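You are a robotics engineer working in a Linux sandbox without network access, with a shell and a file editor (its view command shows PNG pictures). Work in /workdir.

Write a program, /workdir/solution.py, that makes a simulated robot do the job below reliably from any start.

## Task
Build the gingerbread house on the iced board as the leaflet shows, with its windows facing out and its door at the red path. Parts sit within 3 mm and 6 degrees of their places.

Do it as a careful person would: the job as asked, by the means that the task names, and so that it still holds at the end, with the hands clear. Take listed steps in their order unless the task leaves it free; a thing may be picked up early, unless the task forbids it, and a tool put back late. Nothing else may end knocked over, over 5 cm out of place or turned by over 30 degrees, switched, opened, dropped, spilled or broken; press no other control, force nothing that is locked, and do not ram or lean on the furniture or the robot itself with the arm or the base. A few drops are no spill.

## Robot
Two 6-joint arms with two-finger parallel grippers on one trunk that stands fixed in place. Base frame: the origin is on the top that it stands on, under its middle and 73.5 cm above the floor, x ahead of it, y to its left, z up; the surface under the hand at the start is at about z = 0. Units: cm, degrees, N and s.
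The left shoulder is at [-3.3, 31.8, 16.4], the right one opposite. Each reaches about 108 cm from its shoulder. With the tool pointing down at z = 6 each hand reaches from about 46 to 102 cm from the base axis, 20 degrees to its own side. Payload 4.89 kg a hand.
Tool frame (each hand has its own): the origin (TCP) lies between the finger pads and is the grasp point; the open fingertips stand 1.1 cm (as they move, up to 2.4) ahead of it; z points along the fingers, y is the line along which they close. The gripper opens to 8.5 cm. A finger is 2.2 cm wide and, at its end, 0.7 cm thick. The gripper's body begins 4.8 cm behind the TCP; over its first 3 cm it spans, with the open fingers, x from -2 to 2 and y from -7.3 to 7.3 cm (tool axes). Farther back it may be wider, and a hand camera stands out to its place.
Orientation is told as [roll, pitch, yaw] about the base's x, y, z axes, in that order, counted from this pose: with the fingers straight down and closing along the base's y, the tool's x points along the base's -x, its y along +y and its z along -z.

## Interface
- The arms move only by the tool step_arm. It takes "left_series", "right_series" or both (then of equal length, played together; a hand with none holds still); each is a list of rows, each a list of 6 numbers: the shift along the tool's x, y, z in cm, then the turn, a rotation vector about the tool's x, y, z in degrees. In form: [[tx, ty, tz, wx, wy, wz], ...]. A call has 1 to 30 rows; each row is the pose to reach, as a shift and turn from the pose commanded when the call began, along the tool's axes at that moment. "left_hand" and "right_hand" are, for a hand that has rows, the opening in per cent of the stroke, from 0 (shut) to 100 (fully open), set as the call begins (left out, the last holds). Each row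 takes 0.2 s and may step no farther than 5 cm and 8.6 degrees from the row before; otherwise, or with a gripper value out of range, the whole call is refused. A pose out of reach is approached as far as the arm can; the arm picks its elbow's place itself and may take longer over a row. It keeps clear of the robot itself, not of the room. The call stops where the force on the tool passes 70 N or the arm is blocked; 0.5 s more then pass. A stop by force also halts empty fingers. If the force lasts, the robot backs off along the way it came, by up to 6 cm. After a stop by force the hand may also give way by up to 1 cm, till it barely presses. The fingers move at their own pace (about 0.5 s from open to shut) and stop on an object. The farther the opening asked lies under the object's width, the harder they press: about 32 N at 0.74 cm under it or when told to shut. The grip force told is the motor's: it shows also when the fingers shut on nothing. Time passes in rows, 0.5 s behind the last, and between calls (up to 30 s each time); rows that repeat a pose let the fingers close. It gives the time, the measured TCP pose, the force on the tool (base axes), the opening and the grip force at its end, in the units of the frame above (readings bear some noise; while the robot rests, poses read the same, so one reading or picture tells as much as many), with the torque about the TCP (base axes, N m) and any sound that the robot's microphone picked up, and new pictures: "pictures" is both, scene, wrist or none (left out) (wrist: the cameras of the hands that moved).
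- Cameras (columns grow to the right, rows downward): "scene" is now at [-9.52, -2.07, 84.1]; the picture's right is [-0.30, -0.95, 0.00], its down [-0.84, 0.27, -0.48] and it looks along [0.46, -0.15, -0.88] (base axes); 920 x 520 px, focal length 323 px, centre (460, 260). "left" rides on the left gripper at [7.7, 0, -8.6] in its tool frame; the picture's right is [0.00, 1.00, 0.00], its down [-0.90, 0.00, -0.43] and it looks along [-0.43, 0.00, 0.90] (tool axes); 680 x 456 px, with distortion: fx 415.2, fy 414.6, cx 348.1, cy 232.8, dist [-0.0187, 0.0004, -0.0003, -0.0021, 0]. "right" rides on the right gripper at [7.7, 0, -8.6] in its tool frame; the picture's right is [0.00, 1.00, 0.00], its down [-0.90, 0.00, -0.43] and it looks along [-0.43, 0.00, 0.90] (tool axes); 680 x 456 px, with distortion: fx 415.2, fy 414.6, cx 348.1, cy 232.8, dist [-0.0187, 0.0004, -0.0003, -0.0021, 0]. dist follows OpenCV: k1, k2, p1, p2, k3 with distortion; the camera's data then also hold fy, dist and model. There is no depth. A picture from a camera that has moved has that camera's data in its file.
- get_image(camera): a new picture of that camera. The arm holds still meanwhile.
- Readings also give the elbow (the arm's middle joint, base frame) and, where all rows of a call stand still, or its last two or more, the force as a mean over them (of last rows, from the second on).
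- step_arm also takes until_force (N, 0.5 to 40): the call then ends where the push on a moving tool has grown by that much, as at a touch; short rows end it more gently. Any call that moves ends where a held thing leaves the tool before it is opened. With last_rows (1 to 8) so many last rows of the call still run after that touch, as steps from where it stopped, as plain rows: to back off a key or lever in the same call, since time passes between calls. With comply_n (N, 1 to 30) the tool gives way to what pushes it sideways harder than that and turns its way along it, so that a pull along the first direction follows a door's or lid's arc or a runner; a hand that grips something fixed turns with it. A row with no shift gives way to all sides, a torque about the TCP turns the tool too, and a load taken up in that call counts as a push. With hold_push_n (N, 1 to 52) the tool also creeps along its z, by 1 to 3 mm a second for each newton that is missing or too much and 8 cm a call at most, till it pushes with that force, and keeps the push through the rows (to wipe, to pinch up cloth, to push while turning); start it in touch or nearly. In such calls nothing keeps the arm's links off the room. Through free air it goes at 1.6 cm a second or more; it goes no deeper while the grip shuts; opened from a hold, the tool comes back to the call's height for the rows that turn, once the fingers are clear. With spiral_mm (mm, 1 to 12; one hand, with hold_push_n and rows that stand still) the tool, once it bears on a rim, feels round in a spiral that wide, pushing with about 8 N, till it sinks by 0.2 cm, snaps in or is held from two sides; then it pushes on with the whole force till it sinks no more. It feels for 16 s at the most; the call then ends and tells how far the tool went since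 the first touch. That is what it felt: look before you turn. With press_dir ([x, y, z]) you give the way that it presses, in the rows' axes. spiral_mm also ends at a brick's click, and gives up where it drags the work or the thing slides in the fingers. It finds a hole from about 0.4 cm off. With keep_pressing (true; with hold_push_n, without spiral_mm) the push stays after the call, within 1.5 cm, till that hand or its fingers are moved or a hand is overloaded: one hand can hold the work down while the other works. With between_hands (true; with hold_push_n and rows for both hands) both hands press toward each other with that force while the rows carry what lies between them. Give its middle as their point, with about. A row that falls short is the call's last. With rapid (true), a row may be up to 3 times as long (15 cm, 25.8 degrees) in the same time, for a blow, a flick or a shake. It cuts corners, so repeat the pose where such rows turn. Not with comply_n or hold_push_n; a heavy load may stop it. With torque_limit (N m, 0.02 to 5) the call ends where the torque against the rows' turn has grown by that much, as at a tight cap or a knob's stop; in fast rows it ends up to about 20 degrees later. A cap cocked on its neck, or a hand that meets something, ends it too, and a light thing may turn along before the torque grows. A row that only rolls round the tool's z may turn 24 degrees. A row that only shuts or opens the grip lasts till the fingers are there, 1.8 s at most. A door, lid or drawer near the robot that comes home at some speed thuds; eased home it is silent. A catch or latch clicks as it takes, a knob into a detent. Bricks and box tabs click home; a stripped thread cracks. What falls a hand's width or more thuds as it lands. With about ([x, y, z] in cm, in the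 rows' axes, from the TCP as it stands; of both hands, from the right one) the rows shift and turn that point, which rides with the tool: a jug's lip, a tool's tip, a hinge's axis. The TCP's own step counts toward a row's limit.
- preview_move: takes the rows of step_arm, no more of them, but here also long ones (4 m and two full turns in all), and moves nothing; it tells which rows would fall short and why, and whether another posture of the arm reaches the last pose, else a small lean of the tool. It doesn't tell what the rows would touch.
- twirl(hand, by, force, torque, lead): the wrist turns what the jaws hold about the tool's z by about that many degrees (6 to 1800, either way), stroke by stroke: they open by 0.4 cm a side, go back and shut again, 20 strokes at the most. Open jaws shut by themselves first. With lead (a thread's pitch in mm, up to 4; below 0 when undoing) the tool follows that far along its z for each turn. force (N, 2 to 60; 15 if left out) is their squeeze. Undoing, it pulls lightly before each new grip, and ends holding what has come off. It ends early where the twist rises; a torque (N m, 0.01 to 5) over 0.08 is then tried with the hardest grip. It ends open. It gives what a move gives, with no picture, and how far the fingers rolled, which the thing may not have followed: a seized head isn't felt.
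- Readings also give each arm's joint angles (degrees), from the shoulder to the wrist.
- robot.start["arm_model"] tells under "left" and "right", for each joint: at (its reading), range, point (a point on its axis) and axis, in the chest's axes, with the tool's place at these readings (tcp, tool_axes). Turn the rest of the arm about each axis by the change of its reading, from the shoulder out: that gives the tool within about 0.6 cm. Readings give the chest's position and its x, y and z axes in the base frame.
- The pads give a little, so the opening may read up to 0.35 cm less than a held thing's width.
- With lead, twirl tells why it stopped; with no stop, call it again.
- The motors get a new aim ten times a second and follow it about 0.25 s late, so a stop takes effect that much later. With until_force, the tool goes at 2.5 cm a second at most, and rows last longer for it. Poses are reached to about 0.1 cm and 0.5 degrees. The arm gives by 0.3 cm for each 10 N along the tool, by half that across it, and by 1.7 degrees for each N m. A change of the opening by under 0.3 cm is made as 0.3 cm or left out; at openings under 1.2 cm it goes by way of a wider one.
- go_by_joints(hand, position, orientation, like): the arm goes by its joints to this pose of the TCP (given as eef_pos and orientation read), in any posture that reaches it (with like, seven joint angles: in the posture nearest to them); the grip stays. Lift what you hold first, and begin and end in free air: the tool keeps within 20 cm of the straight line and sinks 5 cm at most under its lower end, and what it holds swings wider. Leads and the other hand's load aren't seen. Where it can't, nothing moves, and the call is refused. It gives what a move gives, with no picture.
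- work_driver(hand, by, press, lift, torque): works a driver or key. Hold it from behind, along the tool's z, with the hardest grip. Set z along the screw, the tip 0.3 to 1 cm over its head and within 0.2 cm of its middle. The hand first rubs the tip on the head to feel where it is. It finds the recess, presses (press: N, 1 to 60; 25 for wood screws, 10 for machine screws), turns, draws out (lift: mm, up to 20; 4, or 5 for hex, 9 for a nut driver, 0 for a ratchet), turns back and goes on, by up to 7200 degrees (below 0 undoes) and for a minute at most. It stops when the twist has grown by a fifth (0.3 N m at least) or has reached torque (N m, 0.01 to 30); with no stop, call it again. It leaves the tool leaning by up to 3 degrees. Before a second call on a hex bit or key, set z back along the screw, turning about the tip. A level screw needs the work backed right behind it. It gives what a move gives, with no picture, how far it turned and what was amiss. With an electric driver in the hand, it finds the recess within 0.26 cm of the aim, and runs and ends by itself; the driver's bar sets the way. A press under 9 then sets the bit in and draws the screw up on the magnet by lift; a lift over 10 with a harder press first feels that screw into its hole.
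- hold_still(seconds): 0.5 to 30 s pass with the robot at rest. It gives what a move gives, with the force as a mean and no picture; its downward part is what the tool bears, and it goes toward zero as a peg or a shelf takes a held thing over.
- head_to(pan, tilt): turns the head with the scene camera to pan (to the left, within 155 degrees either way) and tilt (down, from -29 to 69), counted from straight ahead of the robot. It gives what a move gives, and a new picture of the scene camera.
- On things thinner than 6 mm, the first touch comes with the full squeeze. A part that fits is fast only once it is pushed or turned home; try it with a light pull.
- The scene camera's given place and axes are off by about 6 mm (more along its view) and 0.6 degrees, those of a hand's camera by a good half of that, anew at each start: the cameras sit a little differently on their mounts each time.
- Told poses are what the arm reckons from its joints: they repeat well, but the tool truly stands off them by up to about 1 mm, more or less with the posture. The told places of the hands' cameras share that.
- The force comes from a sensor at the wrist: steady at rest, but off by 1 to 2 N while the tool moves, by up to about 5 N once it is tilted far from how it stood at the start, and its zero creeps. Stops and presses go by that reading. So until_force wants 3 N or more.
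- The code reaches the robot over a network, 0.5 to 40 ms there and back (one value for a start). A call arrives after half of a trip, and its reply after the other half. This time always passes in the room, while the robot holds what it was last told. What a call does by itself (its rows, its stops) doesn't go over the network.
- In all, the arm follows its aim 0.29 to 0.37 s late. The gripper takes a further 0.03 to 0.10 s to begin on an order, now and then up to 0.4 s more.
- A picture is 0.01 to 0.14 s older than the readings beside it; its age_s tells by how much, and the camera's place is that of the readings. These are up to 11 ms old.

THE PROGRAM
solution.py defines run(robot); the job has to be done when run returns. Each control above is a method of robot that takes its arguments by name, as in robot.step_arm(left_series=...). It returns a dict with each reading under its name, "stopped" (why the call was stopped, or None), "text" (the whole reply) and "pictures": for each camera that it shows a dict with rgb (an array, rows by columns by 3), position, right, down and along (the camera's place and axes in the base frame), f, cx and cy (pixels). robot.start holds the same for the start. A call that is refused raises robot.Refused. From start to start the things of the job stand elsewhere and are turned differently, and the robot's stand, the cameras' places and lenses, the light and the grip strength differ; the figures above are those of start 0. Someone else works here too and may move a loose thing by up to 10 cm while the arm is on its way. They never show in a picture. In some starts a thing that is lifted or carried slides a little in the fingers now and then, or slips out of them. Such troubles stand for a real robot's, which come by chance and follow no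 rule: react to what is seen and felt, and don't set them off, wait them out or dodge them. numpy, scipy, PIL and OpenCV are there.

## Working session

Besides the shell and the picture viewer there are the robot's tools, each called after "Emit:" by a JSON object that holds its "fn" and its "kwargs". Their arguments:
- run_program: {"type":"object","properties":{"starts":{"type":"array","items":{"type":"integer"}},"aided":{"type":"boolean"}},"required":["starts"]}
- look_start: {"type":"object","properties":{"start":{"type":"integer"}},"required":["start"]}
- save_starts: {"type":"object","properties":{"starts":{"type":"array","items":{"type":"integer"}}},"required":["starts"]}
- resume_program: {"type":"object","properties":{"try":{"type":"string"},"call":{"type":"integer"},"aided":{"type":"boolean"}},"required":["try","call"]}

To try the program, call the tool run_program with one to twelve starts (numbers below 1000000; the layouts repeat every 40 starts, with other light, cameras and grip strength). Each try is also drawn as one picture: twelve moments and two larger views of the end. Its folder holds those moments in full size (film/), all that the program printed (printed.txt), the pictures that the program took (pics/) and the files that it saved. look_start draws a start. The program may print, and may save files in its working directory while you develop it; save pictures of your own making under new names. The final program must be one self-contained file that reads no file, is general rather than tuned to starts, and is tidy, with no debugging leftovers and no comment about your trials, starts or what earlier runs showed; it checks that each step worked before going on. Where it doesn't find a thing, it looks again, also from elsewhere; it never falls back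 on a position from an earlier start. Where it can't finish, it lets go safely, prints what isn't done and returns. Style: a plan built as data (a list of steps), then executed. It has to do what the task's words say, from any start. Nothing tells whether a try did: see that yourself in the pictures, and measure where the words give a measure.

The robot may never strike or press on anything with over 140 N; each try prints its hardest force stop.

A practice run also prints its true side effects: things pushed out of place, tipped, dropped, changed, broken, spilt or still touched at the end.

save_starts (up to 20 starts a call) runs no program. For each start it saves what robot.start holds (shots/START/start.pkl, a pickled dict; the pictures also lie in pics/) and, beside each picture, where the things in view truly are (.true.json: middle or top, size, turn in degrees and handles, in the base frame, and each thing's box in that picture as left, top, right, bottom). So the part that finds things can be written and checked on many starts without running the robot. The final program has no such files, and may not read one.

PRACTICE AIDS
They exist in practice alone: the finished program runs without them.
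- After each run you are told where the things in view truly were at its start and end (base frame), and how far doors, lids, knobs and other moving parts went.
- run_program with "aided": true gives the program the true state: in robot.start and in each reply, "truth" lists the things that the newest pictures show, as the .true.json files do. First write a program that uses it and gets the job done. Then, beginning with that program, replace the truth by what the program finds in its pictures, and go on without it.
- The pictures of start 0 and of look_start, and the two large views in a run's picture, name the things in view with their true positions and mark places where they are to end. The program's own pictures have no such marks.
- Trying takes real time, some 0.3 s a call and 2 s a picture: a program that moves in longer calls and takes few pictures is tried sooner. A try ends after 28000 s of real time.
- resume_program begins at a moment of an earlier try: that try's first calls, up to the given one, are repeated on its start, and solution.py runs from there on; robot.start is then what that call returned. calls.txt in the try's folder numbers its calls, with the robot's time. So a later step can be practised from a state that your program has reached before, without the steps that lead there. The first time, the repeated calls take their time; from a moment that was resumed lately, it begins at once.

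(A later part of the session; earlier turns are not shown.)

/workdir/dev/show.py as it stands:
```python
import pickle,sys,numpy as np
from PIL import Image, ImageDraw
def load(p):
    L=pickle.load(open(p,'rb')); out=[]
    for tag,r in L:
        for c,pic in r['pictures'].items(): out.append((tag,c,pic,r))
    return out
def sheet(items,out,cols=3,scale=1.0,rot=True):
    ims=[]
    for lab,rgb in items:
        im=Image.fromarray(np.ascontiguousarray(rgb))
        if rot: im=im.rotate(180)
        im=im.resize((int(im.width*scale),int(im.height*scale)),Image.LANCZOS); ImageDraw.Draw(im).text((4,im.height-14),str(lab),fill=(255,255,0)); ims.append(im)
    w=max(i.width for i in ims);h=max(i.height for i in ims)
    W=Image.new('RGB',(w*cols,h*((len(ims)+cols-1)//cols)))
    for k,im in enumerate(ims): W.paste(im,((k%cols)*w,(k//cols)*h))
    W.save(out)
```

```bash
cd /workdir && cat src/c_vision.py
```

```text
# -------------------------------------------------------------------- vision

PALETTE = np.array(list(COLOURS.values()))
SPREAD = np.array([0.45, 0.1, 0.1])       # how much brightness, redness and blueness vary


class Picture:
    """A picture without distortion, and the camera that took it."""

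    def __init__(self, data):
        self.lens = np.array([[data["f"], 0, data["cx"]], [0, data.get("fy", data["f"]), data["cy"]], [0, 0, 1]])
        axes = np.c_[data["right"], data["down"], data["along"]]
        self.camera = pose(data["position"], Rotation.from_matrix(axes).as_matrix())
        self.rgb = cv2.undistort(np.asarray(data["rgb"], np.float32), self.lens, data.get("dist", np.zeros(5)))
        self.size = np.array(self.rgb.shape[1::-1])
        red, green, blue = np.log(cv2.GaussianBlur(self.rgb, (0, 0), 0.7) + 6).transpose(2, 0, 1)
        self.tone = np.dstack([green, red - green, blue - green])
        self.table, self.tint = self.table_tone()
        self.cover = []                     # the robot's own fingers, as (solids, pose)
        self.known_chances = None

    def table_tone(self):
        """The size and the tone of the largest bluish area."""
        tones = self.tone[::4, ::4].reshape(-1, 3)
        middle = np.array([5.05, -0.13, 0.075])
        for width in (0.1, 0.07, 0.04, 0.04):
            near = (np.abs(tones - middle) < [0.7, width, width]).all(1)
            middle = np.median(tones[near], axis=0) if near.sum() > 200 else middle
        return near.sum(), middle

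    def chances(self):
        """For each pixel, how likely each colour is."""
        if self.known_chances is None:
            costs = [cv2.transform(cv2.transform(self.tone, likeness(tone, self.tint)) ** 2, np.ones((1, 3)))
                     for tone in PALETTE]
            weights = np.exp(-0.5 * np.dstack(costs))
            self.known_chances = (weights / (weights.sum(2, keepdims=True) + 1e-3)).astype(np.float16)
        return self.known_chances

    def pixels(self, points, camera=None):
        seen = apply(inverse(self.camera if camera is None else camera), points.reshape(-1, 3)) @ self.lens.T
        return (seen[:, :2] / np.maximum(seen[:, 2:], 1e-3)).reshape(*points.shape[:-1], 2)

    def rays(self, pixels):
        return unit(np.c_[pixels, np.ones(len(pixels))] @ np.linalg.inv(self.lens).T) @ self.camera[:3, :3].T

    def on_level(self, pixels, height):
        rays = self.rays(pixels)
        return self.camera[:3, 3] + rays * ((height - self.camera[2, 3]) / np.minimum(rays[:, 2:], -1e-3))

    def holds(self, pixels, border=3):
        return ((pixels > border) & (pixels < self.size - 1 - border)).all(-1)

    def cast(self, pixels, scene):
        """The distance, colour and index of what each pixel shows, of a scene of (solids, pose)."""
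        rays, eye = self.rays(pixels), self.camera[:3, 3]
        depth, colour, owner = np.full(len(rays), np.inf), np.zeros(len(rays), int), np.full(len(rays), -1)
        for index, (solids, place) in enumerate(scene + self.cover):
            for solid in solids:
                back = inverse(place @ solid.frame)
                start, ways = apply(back, eye), rays @ back[:3, :3].T
                toward = solid.middle - start
                near = np.flatnonzero(toward @ toward - (ways @ toward) ** 2 < solid.radius ** 2)
                if len(near):
                    way = solid.hit(start, ways[near])
                    first = way < depth[near]
                    near = near[first]
                    depth[near], colour[near], owner[near] = way[first], COLOUR.get(solid.colour, -1), index
        return depth, colour, owner


def likeness(tone, tint):
    """Maps a pixel's tone to its deviations from a colour; strong colours vary more, most of all in strength."""
    strength = np.linalg.norm(tone[1:])
    red, blue = tone[1:] / strength if strength else (1, 0)
    scale = np.array([[1 / 0.42, 0, 0], [0, red, blue], [0, -blue, red]])
    scale[1:] /= [[0.055 + 0.2 * strength], [0.045 + 0.09 * strength]]
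    return np.c_[scale, -scale @ (tint + tone)]


def corners(shape):
    return np.vstack([apply(frame, list(product(*zip(low, high)))) for low, high, frame in shape.blocks])


def template(picture, shape, place, others=(), count=900):
    """Points on the thing and on the table just round it, with the colours that they should show."""
    outline = picture.pixels(apply(place, corners(shape)))
    low, high = outline.min(0), outline.max(0)
    rim = np.clip(0.15 * (high - low).min(), 4, 25)
    low, high = np.maximum(low - rim, 0), np.minimum(high + rim, picture.size)
    if (high - low < 3).any():
        return np.zeros((0, 3)), np.zeros(0, int)
    step = max(0.9, np.sqrt((high - low).prod() / count))
    grid = np.stack(np.meshgrid(*(np.arange(a, b, step) for a, b in zip(low, high))), -1)
    pixels = grid.reshape(-1, 2)
    depth, colour, owner = picture.cast(pixels, [(shape.solids, place), *others])
    reach = 2 * int(np.ceil(rim / step)) + 1
    near = cv2.dilate((owner == 0).reshape(grid.shape[:2]).astype(np.uint8), np.ones((reach, reach))).ravel()
    keep = (near > 0) & (owner <= 0)
    points = np.where(owner[keep, None] == 0,
                      picture.camera[:3, 3] + picture.rays(pixels[keep]) * np.minimum(depth[keep, None], 1e4),
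                      picture.on_level(pixels[keep], 0))
    return points, colour[keep]


def agreement(picture, points, colours, shifts=np.zeros((1, 3))):
    """From 0 to 1, how well the picture shows the template at each shift."""
    counts = np.bincount(colours, minlength=len(COLOURS))
    if counts[1:].sum() < 8:
        return np.zeros(len(shifts))
    weights = counts[colours] ** -0.5
    pixels = np.rint(picture.pixels(points + shifts[:, None])).astype(int)
    columns, rows = np.clip(pixels, 0, picture.size - 1).transpose(2, 0, 1)
    return (picture.chances()[rows, columns, colours] * picture.holds(pixels, 0)) @ weights / weights.sum()


def seeds(picture, shape, others, allowed):
    """Places where the picture shows about as much of the shape's key colour as the shape has."""
    mask = (picture.chances()[..., [COLOUR[name] for name in shape.key.split()]].sum(2) > 0.4).astype(np.uint8)
    _, _, stats, middles = cv2.connectedComponentsWithStats(cv2.dilate(mask, np.ones((3, 3))))
    large = 1 + np.argsort(-stats[1:, cv2.CC_STAT_AREA])[:150]
    middles, areas = middles[large], stats[large, cv2.CC_STAT_AREA]
    spots = picture.on_level(middles, shape.spot[2])
    areas = areas * (np.linalg.norm(spots - picture.camera[:3, 3], axis=1) / picture.lens[0, 0]) ** 2
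    fitting = (areas > shape.area[0]) & (areas < shape.area[1]) & (picture.cast(middles, list(others))[2] < 0)
    return [spot for spot in spots[fitting] if allowed(spot)]


def search(picture, shape, rests, others=(), allowed=lambda spot: True):
    """Where on the table the picture may show the shape: (agreement, pose), the best first."""
    def best_near(place, span):
        steps = np.linspace(-span, span, 7)
        shifts = np.array(list(product(steps, steps, [0])))
        marks = agreement(picture, *template(picture, shape, place, others, 500), shifts)
        return marks.max(), pose(shifts[marks.argmax()]) @ place

    found, size = [], np.ptp(corners(shape), axis=0).max()
    for spot in seeds(picture, shape, others, allowed):
        tries = []
        for rest, yaw in product(rests, np.arange(0, shape.period, 20)):
            place = turn(Z, yaw) @ rest
            tries.append(best_near(shift(*(spot - apply(place, shape.spot))[:2]) @ place, 0.3 + size / 9))
        for mark, place in sorted(tries, key=lambda pair: -pair[0])[:3]:
            for scale in (1, 0.5, 0.25) if mark > 0.3 else ():
                pivot = pose(apply(place, shape.spot))
                mark, place = max((best_near(pivot @ turn(Z, yaw * scale) @ inverse(pivot) @ place,
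                                             scale * (0.2 + size / 18)) for yaw in (0, -7, 7)),
                                  key=lambda pair: pair[0])
            found.append((mark, place))
    return sorted(found, key=lambda pair: -pair[0])


def borders(picture, shape, place, others):
    """The thing's edges that part two colours in this view: points, pixels, normals and the colours."""
    eye = picture.camera[:3, 3]
    spacing = 5 * np.linalg.norm(apply(place, shape.spot) - eye) / picture.lens[0, 0]
    points, along = [], []
    for solid in shape.solids:
        if solid.sharp:
            spots, ways = solid.edges(apply(inverse(place @ solid.frame), eye), spacing)
            points.append(apply(solid.frame, spots))
            along.append(ways @ solid.frame[:3, :3].T)
    points, along = np.vstack(points), np.vstack(along)
    pixels = picture.pixels(apply(place, points))
    normals = unit(picture.pixels(apply(place, points + 0.01 * along)) - pixels)[:, ::-1] * [1, -1]
    scene = [(shape.solids, place), *others]
    keep = picture.holds(pixels, 6)
    keep[keep] = (picture.cast(pixels[keep], scene)[0]
                  > np.linalg.norm(apply(place, points[keep]) - eye, axis=1) - 0.03)
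    points, pixels, normals = points[keep], pixels[keep], normals[keep]
    probes = pixels + np.array([-2.2, -0.2, 0.2, 2.2])[:, None, None] * normals
    far_a, a, b, far_b = picture.cast(probes.reshape(-1, 2), scene)[1].reshape(4, -1)
    keep = (a != b) & (a == far_a) & (b == far_b) & (np.minimum(a, b) >= 0)
    return points[keep], pixels[keep], normals[keep], a[keep], b[keep]


def find_borders(picture, pixels, normals, before, after, reach):
    """How far along its normal each border truly lies, and whether it shows at all."""
    steps = np.arange(-reach - 4, reach + 4.1, 0.5)
    line = pixels[:, None] + steps[:, None] * normals[:, None]

    def read(image):
        return np.stack([map_coordinates(image[..., channel], [line[..., 1], line[..., 0]], order=1, mode="nearest")
                         for channel in range(3)], -1)

    change = PALETTE[after] - PALETTE[before]
    probe = change / SPREAD ** 2
    tones = read(picture.tone) - (picture.tint + PALETTE[before])[:, None]
    profile = (tones * probe[:, None]).sum(2) / (change * probe).sum(1)[:, None]
    profile = uniform_filter1d(np.clip(profile, -0.4, 1.4), 3, axis=1)
    rise = (profile[:, 8:] - profile[:, :-8])[:, 4:-4]
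    best = (np.minimum(rise, 1.2) - 0.25 * np.abs(steps[8:-8]) / reach).argmax(1)
    rows, middle = np.arange(len(best)), best + 8
    window = read(picture.rgb)[rows[:, None], middle[:, None] + np.arange(-8, 9)]
    contrast = window[:, 12:15].mean(1) - window[:, 2:5].mean(1)
    slope = uniform_filter1d(((window[:, 2:] - window[:, :-2]) * contrast[:, None]).sum(2), 3, axis=1)
    peak = 3 + slope[:, 3:-3].argmax(1)
    left, top, right = (slope[rows, peak + i] for i in (-1, 0, 1))
    fine = np.clip(0.5 * (left - right) / np.minimum(left - 2 * top + right, -1e-6), -1, 1)
    return steps[middle] + 0.5 * (peak - 7 + fine), rise[rows, best] > 0.3


@dataclass
class Fit:
    values: np.ndarray
    doubt: np.ndarray               # the values' standard deviations
    share: float                    # of the expected borders, how many lie where they should
    count: int


def fit_views(shape, pictures, layout, doubt, slack, others=()):
    """Fits values, expected near zero within their doubts, so that the shape's borders match the pictures.

    layout(values) gives for each picture the thing's pose and the camera's; slack is how many cm
    the borders may be off at first.
    """
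    doubt = np.maximum(np.asarray(doubt, float), 1e-4)
    values, share, count = np.zeros(len(doubt)), 0.0, 0
    stiffness = np.diag(doubt ** -2)
    place, camera = layout(values)[0]
    reach = slack * pictures[0].lens[0, 0] / np.linalg.norm(apply(place, shape.spot) - camera[:3, 3])
    for reach in [round(reach / 1.8 ** i) for i in range(6) if reach / 1.8 ** i > 3.5] + [3, 2]:
        marks, count = [], 0
        for picture, (place, camera) in zip(pictures, layout(values)):
            picture = copy(picture)
            picture.camera = camera
            points, pixels, normals, before, after = borders(picture, shape, place, others)
            offsets, shown = find_borders(picture, pixels, normals, before, after, reach)
            marks.append((points[shown], (pixels + offsets[:, None] * normals)[shown], normals[shown]))
            count += len(points)

        def misses(trial):
            return np.concatenate([((picture.pixels(apply(place, points), camera) - goals) * normals).sum(1)
                                   for picture, (place, camera), (points, goals, normals)
                                   in zip(pictures, layout(trial), marks)])

        miss = misses(values)
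        slopes = np.array([(misses(values + nudge) - miss) / 1e-3 for nudge in 1e-3 * np.eye(len(values))]).T
        for tolerance in np.array([0.6, 0.4, 0.25, 0.25]) * reach:
            weights = 1 / (1 + (miss / tolerance) ** 2) ** 2 / (0.5 * reach) ** 2
            stiffness = slopes.T @ (slopes * weights[:, None]) + np.diag(doubt ** -2)
            values = values - np.linalg.solve(stiffness, slopes.T @ (weights * miss) + values / doubt ** 2)
            miss = misses(values)
        share = (np.abs(miss) < 1.2).sum() / max(count, 12)
    return Fit(values, np.sqrt(np.diag(np.linalg.inv(stiffness))), share, count)


def fit_pose(shape, pictures, place, doubt, slack, others=(), axes=None):
    """Refines a pose. The doubts are those of a shift and turn in the given frame, else on the table."""
    axes = pose(place[:3, 3]) if axes is None else axes
    rest = inverse(axes) @ place
    fit = fit_views(shape, pictures, lambda row: [(axes @ from_row(row) @ rest, each.camera) for each in pictures],
                    doubt, slack, others)
    return axes @ from_row(fit.values) @ rest, fit
```

```bash
cd /workdir && cat src/d_motion.py && cat dev/lib.py && cat dev/e6.py
```

```text
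# ------------------------------------------------------- arms and free space

JOINT_LIMITS = np.array([[-170, -95, 2, -66, 12, -175], [170, 112, 164, 273, 168, 175]])
PARKED = {"left": (0, -15, 90, 75, 90, 0), "right": (-160, -10, 90, 80, 90, 0)}
STROKE = 8.48
MAST = np.vstack([np.linspace((0, 0, 10, 2.2), (-16, 0, 80, 2.2), 30), np.linspace((-10, 0, 9, 3), (5.5, 0, 9, 3), 7),
                  [(0, 0, 0, 5.8), (0, 0, 4, 5.3)]])


def hand_balls(width):
    """Balls (x, y, z, radius) in the tool's frame that hold the gripper and its camera."""
    tip, pad = fingertip(width), width / 2
    top = [np.interp(width, [0, 2.1, 4.2, 8.5], values) for values in ([5.8, 6.15, 6.4, 6.5], [-6.35, -6.95, -7.5, -8.9])]
    finger = [(x, pad + 0.35, tip - back, 0.37) for x in (-0.74, 0.74) for back in (0.37, 1.2, 2.4)]
    finger += [(0, pad + 0.7, tip - back, 0.7) for back in (1.2, 2.4, 3.6)]
    finger += [(x, *knuckle, 0.65) for x in (-1.2, 0, 1.2) for knuckle in np.linspace((pad + 2.75, tip - 5), top, 6)]
    body = [(0, y, -7, 2.1) for y in (-2.2, 0, 2.2)] + [(0, 0, -12.5, 4.3), (0, 0, -17, 4.6)]
    body += [(-4.1, y, z, 1.8) for y in (-0.7, 0.7) for z in (-9.6, -11.3)] + [(5.2, 0, -11.5, 1), (7.9, 0, -10, 2)]
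    return np.array(finger + [(x, -y, z, radius) for x, y, z, radius in finger] + body)


def load_balls(shape, place):
    """Balls in the tool's frame over a held thing."""
    points = [apply(place @ frame, list(product(*(np.linspace(a, b, int((b - a) / 3) + 2) for a, b in zip(low, high)))))
              for low, high, frame in shape.blocks]
    return np.c_[np.vstack(points), np.full(sum(map(len, points)), 0.1)]


def carried(tools, balls):
    """Balls of the tool's frame in the base frame, for each pose of the tool."""
    places = balls[:, :3] @ tools[:, :3, :3].transpose(0, 2, 1) + tools[:, None, :3, 3]
    return np.concatenate([places, np.broadcast_to(balls[:, 3:], (*places.shape[:2], 1))], 2)


def ball_gap(balls, others):
    """For each pose, the least gap between two sets of balls."""
    first, second = balls[..., :3], np.swapaxes(others[..., :3], -1, -2)
    squares = (first ** 2).sum(-1)[..., None] - 2 * first @ second + (second ** 2).sum(-2)[..., None, :]
    return (np.sqrt(np.abs(squares)) - balls[..., 3:] - others[..., None, :, 3]).min((1, 2))


def block_gap(balls, blocks):
    """For each pose, the least gap between balls and the table or any of the blocks."""
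    gap = (balls[..., 2] - balls[..., 3]).min(1)
    for low, high, frame in blocks:
        points = apply(inverse(frame), balls[..., :3])
        out = np.maximum(low - points, points - high)
        distance = np.sqrt((np.maximum(out, 0) ** 2).sum(2)) + np.minimum(out.max(2), 0)
        gap = np.minimum(gap, (distance - balls[..., 3]).min(1))
    return gap


class Linkage:
    """One arm's geometry, with the elbow up."""

    def __init__(self, side):
        self.sign = 1 if side == "right" else -1
        self.shoulder = np.array([6, -42 * self.sign, 16.39])

    def chain(self, joints):
        """For rows of joint angles: the tool's poses, the sideways axis, the elbow and the wrist's joints."""
        swing, lift, bend, nod, lean, roll = np.radians(np.atleast_2d(joints)).T[..., None]
        ahead = np.cos(swing) * X + self.sign * np.sin(swing) * Y
        aside = self.sign * np.cross(Z, ahead)
        pitch = lift + bend - nod
        out = ahead * np.cos(pitch) - Z * np.sin(pitch)
        tool_z = aside * np.cos(lean) - (Z * np.cos(pitch) + ahead * np.sin(pitch)) * np.sin(lean)
        tool_x = -out * np.cos(roll) - self.sign * np.cross(tool_z, out) * np.sin(roll)
        elbow = self.shoulder + 42.5 * (ahead * np.sin(lift) + Z * np.cos(lift))
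        first = elbow + 39.2 * (ahead * np.sin(lift + bend) + Z * np.cos(lift + bend))
        second = first + 13.4 * aside
        third = second + 10 * out
        tools = np.tile(np.eye(4), (len(out), 1, 1))
        tools[:, :3] = np.stack([tool_x, np.cross(tool_z, tool_x), tool_z, third + 24.2 * tool_z], 2)
        return tools, aside, elbow, first, second, third

    def joints(self, tools):
        """The joint angles for poses of the tool; not a number where a pose is out of reach."""
        tools = np.reshape(tools, (-1, 4, 4))
        tool_x, tool_z = tools[:, :3, 0], tools[:, :3, 2]
        wrist = tools[:, :3, 3] - 24.2 * tool_z - self.shoulder
        with np.errstate(invalid="ignore"):
            swing = self.sign * np.arctan2(wrist[:, 1], wrist[:, 0]) - np.arcsin(13.4 / np.hypot(*wrist.T[:2]))
            swing = (swing + np.pi) % (2 * np.pi) - np.pi
            ahead = np.cos(swing)[:, None] * X + self.sign * np.sin(swing)[:, None] * Y
            lean = np.arccos(np.clip(self.sign * (np.cross(Z, ahead) * tool_z).sum(1), -1, 1))
            pitch = np.arctan2(-(tool_z * ahead).sum(1), -tool_z[:, 2])
            out = ahead * np.cos(pitch)[:, None] - Z * np.sin(pitch)[:, None]
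            far, high = ((wrist - 10 * out) * ahead).sum(1), (wrist - 10 * out)[:, 2]
            bend = np.arccos((far ** 2 + high ** 2 - 42.5 ** 2 - 39.2 ** 2) / (2 * 42.5 * 39.2))
            lift = np.arctan2(far, high) - np.arctan2(39.2 * np.sin(bend), 42.5 + 39.2 * np.cos(bend))
            roll = np.arctan2(-self.sign * (np.cross(tool_z, out) * tool_x).sum(1), -(out * tool_x).sum(1))
        return np.degrees([swing, lift, bend, lift + bend - pitch, lean, roll]).T

    def balls(self, joints):
        """The tool's poses, and balls over the arm: base and upper arm, forearm, wrist."""
        tools, aside, elbow, first, second, third = self.chain(joints)

        def limb(start, end, radius, count):
            places = np.linspace(start, end, count, axis=1)
            return np.concatenate([places, np.full((*places.shape[:2], 1), radius)], 2)

        shoulder = np.broadcast_to(self.shoulder, elbow.shape)
        upper = [limb(shoulder - 14 * Z, shoulder + Z, 6.8, 4), limb(shoulder + 5 * aside, shoulder + 15 * aside, 6.5, 3),
                 limb(shoulder + 13.8 * aside, elbow + 13.8 * aside, 5.5, 10), limb(elbow + 15 * aside, elbow, 6.3, 4)]
        wrist = [limb(first - aside, second, 4.4, 5), limb(second, third, 4.4, 3),
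                 limb(third - tools[:, :3, 2], third + 4 * tools[:, :3, 2], 4.4, 2)]
        return tools, np.hstack(upper), limb(elbow + 0.7 * aside, first + 0.7 * aside, 4.4, 10), np.hstack(wrist)


class Space:
    """Tells how freely one arm stands among blocks and the rest of the robot."""

    def __init__(self, linkage, blocks, rest):
        self.linkage, self.blocks, self.rest = linkage, blocks, rest

    def gap(self, joints, width, load=None):
        """For each row of joint angles, the room left round the hand; links and joints keep a reserve."""
        joints = np.atleast_2d(joints)
        gaps = np.minimum(joints - JOINT_LIMITS[0], JOINT_LIMITS[1] - joints).min(1) / 3 - 0.7
        gaps[np.isnan(gaps)] = -99
        good = gaps > 0
        if good.any():
            tools, upper, fore, wrist = self.linkage.balls(joints[good])
            hand = carried(tools, hand_balls(width) if load is None else np.vstack([hand_balls(width), load]))
            links = np.hstack([upper[:, 10:], fore, wrist])
            gaps[good] = np.min([gaps[good], block_gap(hand, self.blocks), block_gap(links, self.blocks) - 1,
                                 ball_gap(np.hstack([upper[:, 5:], fore, wrist, hand]), self.rest) - 1.4,
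                                 ball_gap(np.hstack([wrist, hand]), upper[:, :15]) - 2.3,
                                 ball_gap(hand, fore) - 2.3], axis=0)
        return gaps

    def passable(self, stations, width, load):
        """Whether the way through these joint angles keeps clear, less so just at its ends."""
        joints = np.vstack([np.linspace(a, b, int(np.abs((b - a) * [1, 1, 1, 0.6, 0.5, 0.3]).max() / 1.2) + 2)
                            for a, b in zip(stations, stations[1:])])
        if len(joints) > 16 and self.gap(joints[4:-4:8], width, load).min() < -2:
            return False
        gaps = self.gap(joints, width, load)
        moved = np.r_[0, np.abs(np.diff(joints, axis=0)).max(1).cumsum()]
        wanted = np.minimum(np.minimum(gaps[0] + 0.1 * moved, gaps[-1] + 0.1 * (moved[-1] - moved)) - 0.15, 1.8)
        return bool((gaps >= wanted).all())

    def route(self, start, goal, width, load=None):
        """Joint angles to pass on a free way: straight, over things, or round them."""
        ends = self.linkage.chain([start, goal])[0]
        ways = [[start, goal]]
        for height in ends[:, 2, 3].min() + np.array([3, 6, 10, 15, 22, 30, 38]):
            raised = self.linkage.joints([shift(z=max(height - end[2, 3], 0)) @ end for end in ends])
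            if not np.isnan(raised).any():
                ways.append([start, *raised, goal])
        chance = np.random.default_rng(0)
        for spread in np.linspace(10, 45, 150):
            way = ways[chance.integers(min(len(ways), 7))]
            half = len(way) // 2
            between = (way[half - 1] + way[half]) / 2 + spread * chance.normal([0, -0.4, -0.3, -0.6, 0, 0], 0.7)
            ways.append([*way[:half], between, *way[half:]])
        for way in ways:
            if self.passable(way, width, load):
                return way
        raise Setback("found no free way for the arm")


class Arm:
    """Moves one arm and takes its camera's pictures."""

    def __init__(self, link, side):
        self.link, self.side, self.linkage = link, side, Linkage(side)
        self.mount = inverse(self.tool) @ Picture(link.robot.start["pictures"][side]).camera
        self.calibrated = False
        self.table = (0, None)              # the most table that a picture has shown, and its tone

    def reading(self, name):
        return np.array(self.link.state[f"{self.side}_{name}"], float)

    @property
    def tool(self):
        turned = Rotation.from_euler("xyz", self.reading("orientation"), degrees=True)
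        return pose(self.reading("eef_pos"), turned.as_matrix() @ DOWN)

    @property
    def joints(self):
        return self.linkage.joints(self.tool)[0]

    @property
    def width(self):
        return float(self.reading("grip_width"))

    def body(self, joints):
        tools, *links = self.linkage.balls(joints)
        return np.hstack([*links, carried(tools, hand_balls(self.width))])[0]

    def follow(self, poses, width=None, look=False, **options):
        """Plays poses of the tool, one a row; tells whether it got through them."""
        poses = list(poses) + [poses[-1]] * (2 if look else 0)
        if width is not None:
            options[f"{self.side}_hand"] = float(np.clip(100 * width / STROKE, 0, 100))
        while poses:
            back, rows = inverse(self.tool), []
            while poses and len(rows) < 30 and (not rows or np.linalg.norm(rows[-1][3:]) < 140):
                rows.append(to_row(back @ poses.pop(0)).tolist())
            options["pictures"] = "wrist" if look and not poses else "none"
            reply = self.link.call("step_arm", **{f"{self.side}_series": rows}, **options)
            if reply["stopped"] or "out of reach" in reply["text"]:
                return False
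        return True

    def line(self, goal, step=4.0, start=None):
        start = self.tool if start is None else start
        row = to_row(inverse(start) @ goal)
        count = int(max(np.linalg.norm(row[:3]) / step, np.linalg.norm(row[3:]) / min(7, 4 * step))) + 1
        return [start @ from_row(row * (i + 1) / count) for i in range(count)]

    def sweep(self, stations, step=4.2):
        """Poses of the tool as the joints go evenly from station to station."""
        poses = []
        for first, last in zip(stations, stations[1:]):
            tools = self.linkage.chain(np.linspace(first, last, 40))[0]
            steps = np.array([apart(a, b) for a, b in zip(tools, tools[1:])]) / [step, 1.7 * step]
            effort = np.r_[0, np.maximum(steps.max(1), np.abs(last - first).max() / 39 / 9 + 1e-9).cumsum()]
            shares = np.interp(np.linspace(0, effort[-1], int(effort[-1]) + 2)[1:], effort, np.linspace(0, 1, 40))
            poses += list(self.linkage.chain(first + np.r_[shares, 1][:, None] * (last - first))[0])
        return poses

    def grip(self, width, look=False):
        self.follow([self.tool] * 2, width, look)

    def picture(self):
        """What the hand's camera shows now."""
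        if self.side not in self.link.state["pictures"]:
            self.link.call("step_arm", **{f"{self.side}_series": [[0.0] * 6] * 2}, pictures="wrist")
        picture = Picture(self.link.state["pictures"][self.side])
        self.table = max((picture.table, picture.tint), self.table, key=lambda seen: seen[0])
        picture.tool, picture.camera, picture.tint = self.tool, self.tool @ self.mount, self.table[1]
        picture.cover = [(finger_solids(self.width), self.tool)]
        return picture


class Link:
    """The robot and its latest reply."""

    def __init__(self, robot):
        self.robot, self.state = robot, robot.start

    def call(self, control, **arguments):
        try:
            self.state = getattr(self.robot, control)(**arguments)
        except self.robot.Refused as refusal:
            raise Setback(f"the robot refused a move: {refusal}")
        return self.state
import sys,glob,json,pickle,time,os
for f in sorted(glob.glob('/workdir/src/*.py')): exec(compile(open(f).read(),f,'exec'))
from PIL import Image, ImageDraw
sys.path.insert(0,'/workdir/dev')
from show import load, sheet
np.set_printoptions(precision=3,suppress=True,linewidth=170)
SH={'iced stone board':BOARD,'gingerbread wall':WALL,'door gable':DOOR_GABLE,'window gable':WINDOW_GABLE,'gingerbread roof':ROOF,'pink ridge wafer':WAFER,'red chimney':CHIMNEY,'biscuit tree':TREE,'orange lollipop':LOLLIPOP,'gingerbread leaflet':LEAFLET}
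def things(t): return t['things'] if isinstance(t,dict) else t
def start_truth(s):
    out={}
    for f in glob.glob(f'/workdir/shots/{s}/pics/*.true.json'):
        for t in things(json.load(open(f))): out[(t['name'],tuple(t['centre']))]=t
    return list(out.values())
def tpose(t):
    sh=SH[t['name']]; c=np.array(t['centre'],float)
    if sh is LOLLIPOP: return None
    return pose([c[0],c[1],t['foot_top_z'][0]])@turn(Z,t['yaw'])
def draw(pic,scene,scale=2,box=None,marks=True):
    im=np.clip(pic.rgb,0,255).astype('u1'); im=cv2.resize(im,None,fx=scale,fy=scale,interpolation=cv2.INTER_CUBIC)
    for k,(sh,T) in enumerate(scene):
        P,px,n,a,b=borders(pic,sh,T,[(s.solids,t) for j,(s,t) in enumerate(scene) if j!=k])
        if not len(P): continue
        off,ok=find_borders(pic,px,n,a,b,2)
        for p,o,g in zip(px,off,ok):
            cv2.circle(im,tuple(np.rint((p+.5)*scale-.5).astype(int)),1,(0,255,0) if g and abs(o)<1.2 else (255,0,255),-1)
    if box is not None: im=im[int(box[1]*scale):int(box[3]*scale),int(box[0]*scale):int(box[2]*scale)]
    return im
def crop_box(pic,sh,T,pad=25):
    o=pic.pixels(apply(T,corners(sh))); return np.r_[np.maximum(o.min(0)-pad,0),np.minimum(o.max(0)+pad,pic.size)]
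COLS=np.array([(90,130,200),(255,255,255),(60,60,60),(140,70,20),(220,180,110),(255,130,200),(220,0,0),(0,200,0),(255,140,0),(255,255,0)])
def classmap(p): return (p.chances().astype('f4')@COLS).clip(0,255).astype('u1')

import pickle
def run(robot):
    link=Link(robot); L,R=Arm(link,'left'),Arm(link,'right'); log=[]
    def keep(tag): log.append((tag,link.state))
    def space(a,o): return Space(a.linkage,[],np.vstack([MAST,o.body(o.joints)]))
    print(R.joints,link.state['right_joint angles'],L.joints,link.state['left_joint angles'])
    for a in (L,R): a.follow(a.line(shift(z=max(0,42-a.tool[2,3]))@a.tool))
    for pan in (-150,-100,100,150):
        link.call('head_to',pan=pan,tilt=40); keep('head')
    def go(a,o,q,**k):
        ok=a.follow(a.sweep(space(a,o).route(a.joints,np.array(q,float),8.5)),**k); print(ok,a.joints.round(1),link.state['clock'])
    go(L,R,PARKED['left']); go(R,L,PARKED['right'])
    link.call('head_to',pan=-30,tilt=58); keep('scene')
    go(L,R,L.linkage.joints(pose((30,-5,40),DOWN))[0],look=True); keep('survey')
    go(L,R,L.linkage.joints(shift(20,10,36)@turn(Z,-150)@pose(axes=DOWN))[0],look=True); keep('mast')
    rng=np.random.default_rng(int(abs(R.tool[0,3])*1000)); out=[]
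    for a,o in ((L,R),(R,L)):
        if a is R:
            go(L,R,PARKED['left']); go(R,L,R.linkage.joints(pose((35,-35,40),DOWN))[0],look=True); keep('survey')
        sp=space(a,o); n=0
        while n<45:
            T=shift(rng.uniform(-3,30),rng.uniform(-65 if a is R else -48,-5),rng.uniform(3,14))@turn(Z,rng.uniform(-180,180))@turn(Y,rng.choice([0,0,0,20,-20,40]))@pose(axes=DOWN)
            q=a.linkage.joints(T)[0]; g=sp.gap(q,8.5)[0]
            if not -3.5<g<1.5 or np.min(np.minimum(q-JOINT_LIMITS[0],JOINT_LIMITS[1]-q))<7 or block_gap(carried(T[None],hand_balls(8.5)),[])[0]<1.6: continue
            up=a.linkage.joints(shift(z=20)@T)[0]
            if np.isnan(up).any(): continue
            if sp.gap(np.linspace(a.joints,up,20),8.5).min()<g+.5: continue
            poses=list(a.linkage.chain(np.linspace(a.joints,up,9)[1:])[0])+a.line(T,2.5,shift(z=20)@T)
            try: r=robot.preview_move(**{a.side+'_series':[to_row(inverse(a.tool)@p).tolist() for p in poses]})
            except robot.Refused as e: print('ref',e); continue
            out.append((a.side,o.joints,np.array(poses),r['text'])); n+=1
    pickle.dump(log,open('log.pkl','wb')); pickle.dump(out,open('prev.pkl','wb'))
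```

```bash
cd /workdir && ls runs && ls runs/005_start0 | head && cat dev/show.py && ls shots/0/pics && python -c "
import json;print(json.dumps(json.load(open('shots/0/pics/000_scene.true.json')))[:3500])"
```

```text
003_start2
004_start0
005_start0
006_start1
006_start10
006_start15
006_start19
006_start26
007_start14
007_start21
007_start22
007_start25
007_start27
007_start6
008_start14
008_start19
009_start0
009_start11
009_start16
009_start31
009_start7
009_start9
calls.txt
film
film.png
log.pkl
pics
printed.txt
solution.py
import pickle,sys,numpy as np
from PIL import Image, ImageDraw
def load(p):
    L=pickle.load(open(p,'rb')); out=[]
    for tag,r in L:
        for c,pic in r['pictures'].items(): out.append((tag,c,pic,r))
    return out
def sheet(items,out,cols=3,scale=1.0,rot=True):
    ims=[]
    for lab,rgb in items:
        im=Image.fromarray(np.ascontiguousarray(rgb))
        if rot: im=im.rotate(180)
        im=im.resize((int(im.width*scale),int(im.height*scale)),Image.LANCZOS); ImageDraw.Draw(im).text((4,im.height-14),str(lab),fill=(255,255,0)); ims.append(im)
    w=max(i.width for i in ims);h=max(i.height for i in ims)
    W=Image.new('RGB',(w*cols,h*((len(ims)+cols-1)//cols)))
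    for k,im in enumerate(ims): W.paste(im,((k%cols)*w,(k//cols)*h))
    W.save(out)
000_left.json
000_left.png
000_left.true.json
000_right.json
000_right.png
000_right.true.json
000_scene.json
000_scene.png
000_scene.true.json
{"time_s": 0.0, "things": [{"name": "iced stone board", "centre": [38.1, -15.3, 1.1], "size": [25.0, 18.0, 2.1], "yaw": -90.0, "tilt": 0, "foot_top_z": [0.0, 2.1], "box": [408, 216, 504, 287]}, {"name": "gingerbread wall", "centre": [28.5, 6.5, 3.4], "size": [11.6, 0.6, 6.0], "yaw": -90.0, "tilt": 0, "foot_top_z": [0.4, 6.4], "box": [365, 283, 411, 304]}, {"name": "gingerbread wall", "centre": [34.5, 6.5, 3.4], "size": [11.6, 0.6, 6.0], "yaw": -90.0, "tilt": 0, "foot_top_z": [0.4, 6.4], "box": [361, 265, 406, 285]}, {"name": "door gable", "centre": [40.5, 6.5, 5.9], "size": [10.8, 0.6, 11.0], "yaw": -90.0, "tilt": 0, "foot_top_z": [0.4, 11.4], "box": [360, 243, 400, 267]}, {"name": "window gable", "centre": [46.5, 6.5, 6.6], "size": [10.8, 0.6, 12.3], "yaw": -90.0, "tilt": 0, "foot_top_z": [0.4, 12.7], "box": [357, 222, 396, 250]}, {"name": "gingerbread roof", "centre": [15.0, -28.2, 1.1], "size": [6.8, 11.6, 2.2], "yaw": -170.0, "tilt": 0, "foot_top_z": [0.0, 2.2], "box": [500, 297, 534, 326]}, {"name": "gingerbread roof", "centre": [32.1, -41.7, 1.1], "size": [6.8, 11.6, 2.2], "yaw": 93.0, "tilt": 0, "foot_top_z": [0.0, 2.2], "box": [525, 226, 545, 250]}, {"name": "pink ridge wafer", "centre": [16.3, -5.9, 0.8], "size": [2.2, 11.2, 1.5], "yaw": -91.0, "tilt": 0, "foot_top_z": [0.0, 1.5], "box": [436, 305, 456, 348]}, {"name": "red chimney", "centre": [21.3, -13.6, 1.5], "size": [2.0, 2.0, 3.0], "yaw": -3.0, "tilt": 0, "foot_top_z": [0.0, 3.0], "box": [463, 294, 472, 306]}, {"name": "biscuit tree", "centre": [48.5, -40.5, 3.7], "size": [4.2, 0.6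, 6.6], "yaw": -90.0, "tilt": 0, "foot_top_z": [0.4, 7.0], "box": [513, 190, 525, 204]}, {"name": "biscuit tree", "centre": [48.5, -33.7, 3.7], "size": [4.2, 0.6, 6.6], "yaw": -90.0, "tilt": 0, "foot_top_z": [0.4, 7.0], "box": [494, 195, 506, 209]}, {"name": "orange lollipop", "centre": [59.3, -41.4, 1.2], "size": [2.2, 2.2, 5.4], "yaw": -156.0, "tilt": 95, "foot_top_z": [-0.5, 2.9], "box": [502, 173, 515, 185]}, {"name": "gingerbread leaflet", "centre": [61.5, -13.7, 13.3], "size": [42.0, 19.3, 26.5], "yaw": -90.0, "tilt": 0, "foot_top_z": [0.0, 26.5], "box": [354, 102, 498, 230]}, {"name": "black round brush", "centre": [43.0, 26.0, 6.9], "size": [1.2, 1.2, 12.7], "yaw": -90.0, "tilt": 0, "foot_top_z": [0.5, 13.2], "box": [295, 252, 314, 272]}, {"name": "pink round brush", "centre": [43.0, 31.0, 6.9], "size": [1.2, 1.2, 12.7], "yaw": -90.0, "tilt": 0, "foot_top_z": [0.5, 13.2], "box": [275, 257, 297, 277]}]}
```

View /workdir/start0/pics/000_scene.png

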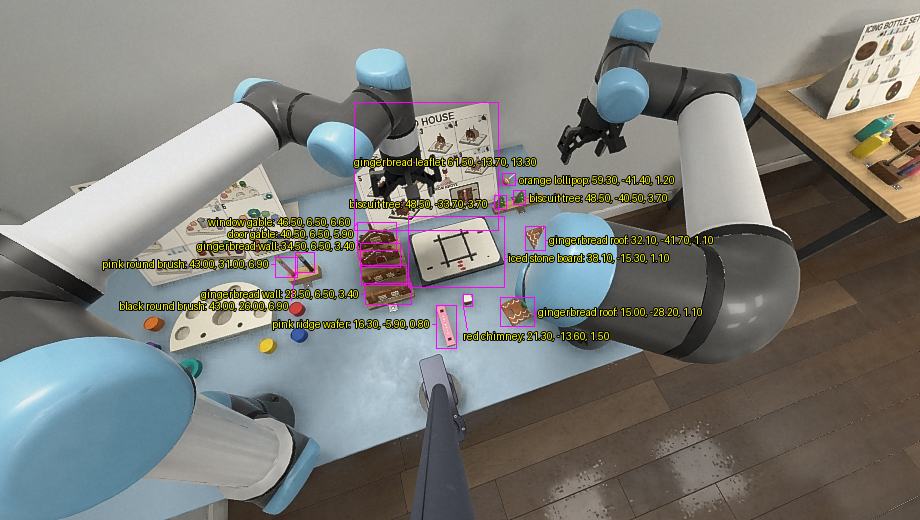

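```bash
cd /workdir && cat dev/cal0.py | head -80; cat dev/e2.py
```

```text
exec(open('/workdir/dev/geo.py').read())
from scipy.optimize import least_squares
from scipy.ndimage import map_coordinates
def dpose(v): return pose(v[:3],rot(v[3:6],1))
def edges(poly,z,step=.25,sign=1,trim=.2):
    P=[];O=[]
    poly=np.array(poly,float)
    for a,b in zip(poly,np.roll(poly,-1,0)):
        L=np.linalg.norm(b-a); t=(b-a)/L; n=max(1,int((L-2*trim)/step))
        for s in ((np.arange(n)+.5)/n*(L-2*trim)+trim if L>2*trim else [L/2]):
            P.append([*(a+t*s),z]);O.append([sign*t[1],-sign*t[0],0])
    return np.array(P),np.array(O)
NAMES=dict(zt=2.0,ix=12,iy=8.5,gx=3.6,gy=4.0,w=.35,lx=5.45,ly=5.85,c=.12,t1x=-9,t1y=-4.5,t2x=9,t2y=3,tl=.85,hx=8.5,hy=-5.9,hr=.3,r1x=0,r1y=-5.2,r2x=-.3,r2y=-6.4,r3x=.2,r3y=-7.6,ra=.8,rb=.45,rz=2.0)
def seg(a,b,z,o,n):
    s=(np.arange(n)+.5)/n; return np.c_[np.outer(1-s,a)+np.outer(s,b),np.full(n,z)],np.tile([*o,0.],(n,1))
def board(d):
    g=type('g',(),d); out=[]; zc=g.zt-g.c
    for s in(1,-1):
        out+=[seg((s*g.ix,-6),(s*g.ix,6),g.zt,(s,0),30)+(0,),seg((-9.5,s*g.iy),(9.5,s*g.iy),g.zt,(0,s),40)+(0,)]
        for t in(1,-1):
            for a,b,n in((-3.3,3.3,20),(4.7,5.5,3),(-5.5,-4.7,3)): out.append(seg((s*g.gx+t*g.w,a),(s*g.gx+t*g.w,b),zc,(-t,0),n)+(1,))
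            for a,b,n in((-2.9,2.9,20),(4.3,5.1,3),(-5.1,-4.3,3)): out.append(seg((a,s*g.gy+t*g.w),(b,s*g.gy+t*g.w),zc,(0,-t),n)+(1,))
            out.append(seg((s*g.gx-.15,t*g.ly),(s*g.gx+.15,t*g.ly),zc,(0,-t),2)+(1,)); out.append(seg((t*g.lx,s*g.gy-.15),(t*g.lx,s*g.gy+.15),zc,(-t,0),2)+(1,))
        for x,y in((g.t1x,g.t1y),(g.t2x,g.t2y)):
            out+=[seg((x-.6,y+s*g.w),(x+.6,y+s*g.w),zc,(0,-s),5)+(1,),seg((x+s*g.tl,y-.15),(x+s*g.tl,y+.15),zc,(-s,0),2)+(1,)]
    a=np.arange(16)*np.pi/8; c,s=np.cos(a),np.sin(a)
    out.append((np.c_[g.hx+g.hr*c,g.hy+g.hr*s,0*c+zc],np.c_[-c,-s,0*c],1))
    for x,y in((g.r1x,g.r1y),(g.r2x,g.r2y),(g.r3x,g.r3y)):
        o=np.c_[c/g.ra,s/g.rb,0*c]; out.append((np.c_[x+g.ra*c,y+g.rb*s,0*c+g.rz],-o/np.linalg.norm(o,axis=1)[:,None],2))
    return np.vstack([o[0] for o in out]),np.vstack([o[1] for o in out]),np.concatenate([[o[2]]*len(o[0]) for o in out])
def measure(pic,Tc,P,O,R):
    uv=proj(pic,Tc,P); t=proj(pic,Tc,P+.01*np.cross(UP,O))-uv; t/=np.linalg.norm(t,axis=1)[:,None]; n=np.c_[t[:,1],-t[:,0]]
    n*=np.sign(((proj(pic,Tc,P+.01*O)-uv)*n).sum(1))[:,None]
    s=np.arange(-R-1,R+1.01,.5); g=pic.setdefault('g',cv2.GaussianBlur(pic['rgb'][...,1].astype('f4'),(0,0),.7))
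    pr=0
    for k in(-1,0,1):
        q=uv[:,None]+s[None,:,None]*n[:,None]+k*t[:,None]; pr=pr+map_coordinates(g,[q[...,1],q[...,0]],order=3,mode='nearest')/3
    d=pr[:,:-2]-pr[:,2:]; i=np.clip(d.argmax(1),1,d.shape[1]-2); a=np.arange(len(d)); l,m,r=d[a,i-1],d[a,i],d[a,i+1]
    off=s[1:-1][i]+.5*np.clip(.5*(l-r)/np.minimum(l-2*m+r,-1e-6),-1,1)
    fing=(uv[:,1]>295)&(np.abs(uv[:,0]-348)>125)
    ok=(m>8)&(abs(off)<R-.3)&~fing&(uv>5).all(1)&(uv<[675,451]).all(1)
    return uv+off[:,None]*n,n,ok
if __name__=='__main__':
  D=load('runs/005_start0/log.pkl'); V=[d for d in D if d[0] in('boardL','boardR')]
  MOUNT=pose([7.68,0,-8.64],Rot.from_euler('xyz',[-25.48,0,90],degrees=True).as_matrix())
  for src in('eef','cam'):
    base=[camT(v[2]) if src=='cam' else pose(v[3][v[1]+'_eef_pos'],rpy(*v[3][v[1]+'_orientation']))@MOUNT for v in V]
    keys=list(NAMES); nk=len(keys); x=np.r_[np.zeros(12),np.zeros(8),np.zeros(nk),np.zeros(6*len(V))]
    def un(x):
        d={k:NAMES[k]+x[20+i] for i,k in enumerate(keys)}; out=[]
        for j,v in enumerate(V):
            s=int(v[1]=='right'); b=x[12+4*s:16+4*s]; B=pose([38.1+b[0],-15.3+b[1],b[2]],rot(UP,-90+b[3]))
            out.append(inv(B)@base[j]@dpose(x[6*s:6*s+6])@dpose(x[20+nk+6*j:26+nk+6*j]))
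        return d,out
    sig=np.r_[[.5]*12,[1,1,.06,2]*2,[.1]*nk,[.03,.03,.03,.05,.05,.05]*len(V)]
    for R in(14,7,4,2.5,2.5):
        d,Ts=un(x); P,O,K=board(d); M=[]
        for v,T in zip(V,Ts):
            tg,n,ok=measure(v[2],T,P,O,R); view=(T[:3,3]-P); view/=np.linalg.norm(view,axis=1)[:,None]
            ok&=((view*O).sum(1)<0.02)|(K==2)|(R>5); M.append((tg[ok],n[ok],ok))
        def res(x):
            d,Ts=un(x); P=board(d)[0]
            return np.concatenate([((proj(v[2],T,P[ok])-tg)*n).sum(1) for v,T,(tg,n,ok) in zip(V,Ts,M)])
        for it in range(3):
            r=res(x); 
            if it==0: J=np.array([(res(x+1e-4*e)-r)/1e-4 for e in np.eye(len(x))]).T
            w=1/(1+(r/(R/6))**2)/.5**2; H=J.T@(J*w[:,None])+np.diag(sig**-2.); x=x-np.linalg.solve(H,J.T@(w*r)+x/sig**2)
    d,Ts=un(x); r=res(x)
    print(src,'rms',np.median(abs(r))*1.48,len(r)); print('mounts',x[:12].round(3)); print('board',x[12:20].round(3)); print({k:round(float(v),3) for k,v in d.items()})
    pv=x[20+nk:].reshape(-1,6); print('per view',pv.std(0).round(3))
    if src=='cam': pickle.dump((x[:12],x[12:20]),open('/tmp/cal0.pkl','wb'))
LOG=[]
class Logged:
    def __init__(s,r): s.r=r; s.start=r.start; s.tag=''
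    def __getattr__(s,n):
        def f(**k):
            r=getattr(s.r,n)(**k)
            if r.get('pictures'): LOG.append((s.tag,r))
            return r
        return f
def down(p,yaw): return pose(p,rpy(0,0,yaw))
def run(robot):
    robot=Logged(robot)
    L=Arm(robot,'left'); R=Arm(robot,'right')
    try: body(robot,L,R)
    finally: pickle.dump(LOG,open('log.pkl','wb'))
def body(robot,L,R):
    B=[38.1,-15.3,2.1]
    R.goj([-70,-15,100,85,90,-70])
    robot.tag='boardL'
    for d,y,e in((24,0,15),(24,-60,20),(24,-120,20),(24,-175,20),(24,-90,40),(24,-30,45),(24,40,25),(24,90,15),(17,0,10)):
        r=L.look(B,d,y,e); print(np.round(L.row(L.meas()),2))
    r=robot.hold_still(seconds=2); L.last=r; print('after hold',np.round(L.row(L.meas()),2))
    for p in ([34,-19,2.1],[34,-11,2.1],[42,-19,2.1],[42,-11,2.1],[33,-23,2.1],[34,-7,2.1]):
        L.look(p,13,0,15,hand=100)
    L.go(down([35,-10,25],0))
    robot.tag='partsL'
    L.look([16.3,-5.9,1],15,-90,15); L.look([16.3,-5.9,1],16,-90,45); L.look([21.3,-13.6,1.5],15,-60,45)
    L.goj(down([30,5,28],0))
    L.look([37,6.5,4],26,-70,35); L.look([37,6.5,4],26,-140,35)
    L.goj(down([30,15,28],0))
    robot.tag='boardR'
    for d,y,e in((24,0,15),(24,60,20),(24,120,20),(24,175,20),(24,90,40),(24,30,45),(24,-40,25),(24,-90,15)):
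        r=R.look(B,d,y,e); print(np.round(R.row(R.meas()),2))
    robot.tag='partsR'
    R.goj(down([38,-40,25],0))
    R.look([32.1,-41.7,.6],15,90,15); R.look([32.1,-41.7,.6],16,90,50);R.look([32.1,-41.7,.6],16,150,45)
    R.goj(down([45,-45,25],0))
    R.look([59.3,-41.4,1],14,0,20); R.look([59.3,-41.4,1],15,50,35)
    R.look([48.5,-37,3],22,0,35); R.look([48.5,-37,3],22,90,30);R.look([48.5,-39,3],22,140,35)
    R.goj(down([38,-40,30],60))
    def show(tag,p,yaw,op,zc,tilt=False):
        robot.tag=tag
        L.goj(down([p[0],p[1],24],yaw),hand=op)
        L.go(down(p,yaw),step=2,hold=2,pic=True)
        r=L.go(L.T,hand=0,hold=3,pic=True); print(tag,r['left_grip_width'],r['left_finger_force'],r['left_contact_force'])
        r=L.go(down([p[0],p[1],24],yaw),step=2,hold=2,pic=True); print(tag,r['left_grip_width'],r['left_mean force'])
        H=np.array([38,2,32.])
        if tilt:
            L.goj(pose(H,rot([1,0,0],-45)@rpy(0,0,0)))
            c=H+L.T[:3,2]*zc
            R.look(c,19,90,100); R.look(c,19,70,85)
        else:
            L.goj(down(H,0)); c=H-UP*zc
            R.look(c,19,90,88); R.look(c,19,60,80)
            if tag in('tree','wall'):
                L.goj(down(H,-170)); R.look(c,19,90,88)
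        R.goj(down([38,-40,30],60))
        L.goj(down([p[0],p[1],24],yaw))
        L.go(down([p[0],p[1],p[2]+2.5],yaw),step=2)
        r=L.go(down([p[0],p[1],p[2]-.3],yaw),step=.5,until_force=5); print('back',r['left_eef_pos'],r['left_contact_force'])
        L.go(L.T,hand=op,hold=2)
        L.go(down([p[0],p[1],24],yaw),step=2)
    show('wall',[28.5,6.5,5.6],-90,35,2)
    show('door',[40.5,6.5,8.2],-90,35,2.5)
    show('window',[46.5,6.5,8.6],-90,35,2)
    show('wafer',[16.3,-5.9,2.7],-1,55,2,True)
    show('chimney',[21.3,-13.6,3.6],-3,55,2,True)
    robot.tag='gripper'
    H=np.array([38,2,32.]); L.goj(down(H,-90)); R.look(H+5*UP,25,90,85)
    for op in (100,50,25,0):
        r=L.go(L.T,hand=op,hold=3); print(op,r['left_grip_width']); R.go(R.T,pic=True)
    L.goj(down(H,0)); R.go(R.T,pic=True)
    L.goj(down([30,15,28],0))
    # tree by the right hand, shown to the left
    robot.tag='tree'
    R.goj(down([48.5,-40.5,22],90),hand=35); R.go(down([48.5,-40.5,6.2],90),step=2,hold=2,pic=True)
    r=R.go(R.T,hand=0,hold=3); print(r['right_grip_width']); R.go(down([48.5,-40.5,22],90),step=2,hold=2,pic=True)
    H=np.array([38,-12,32.]); R.goj(down(H,0)); L.look(H-2*UP,17,-90,88,hand=100); R.goj(down(H,170)); L.go(L.T,pic=True)
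```

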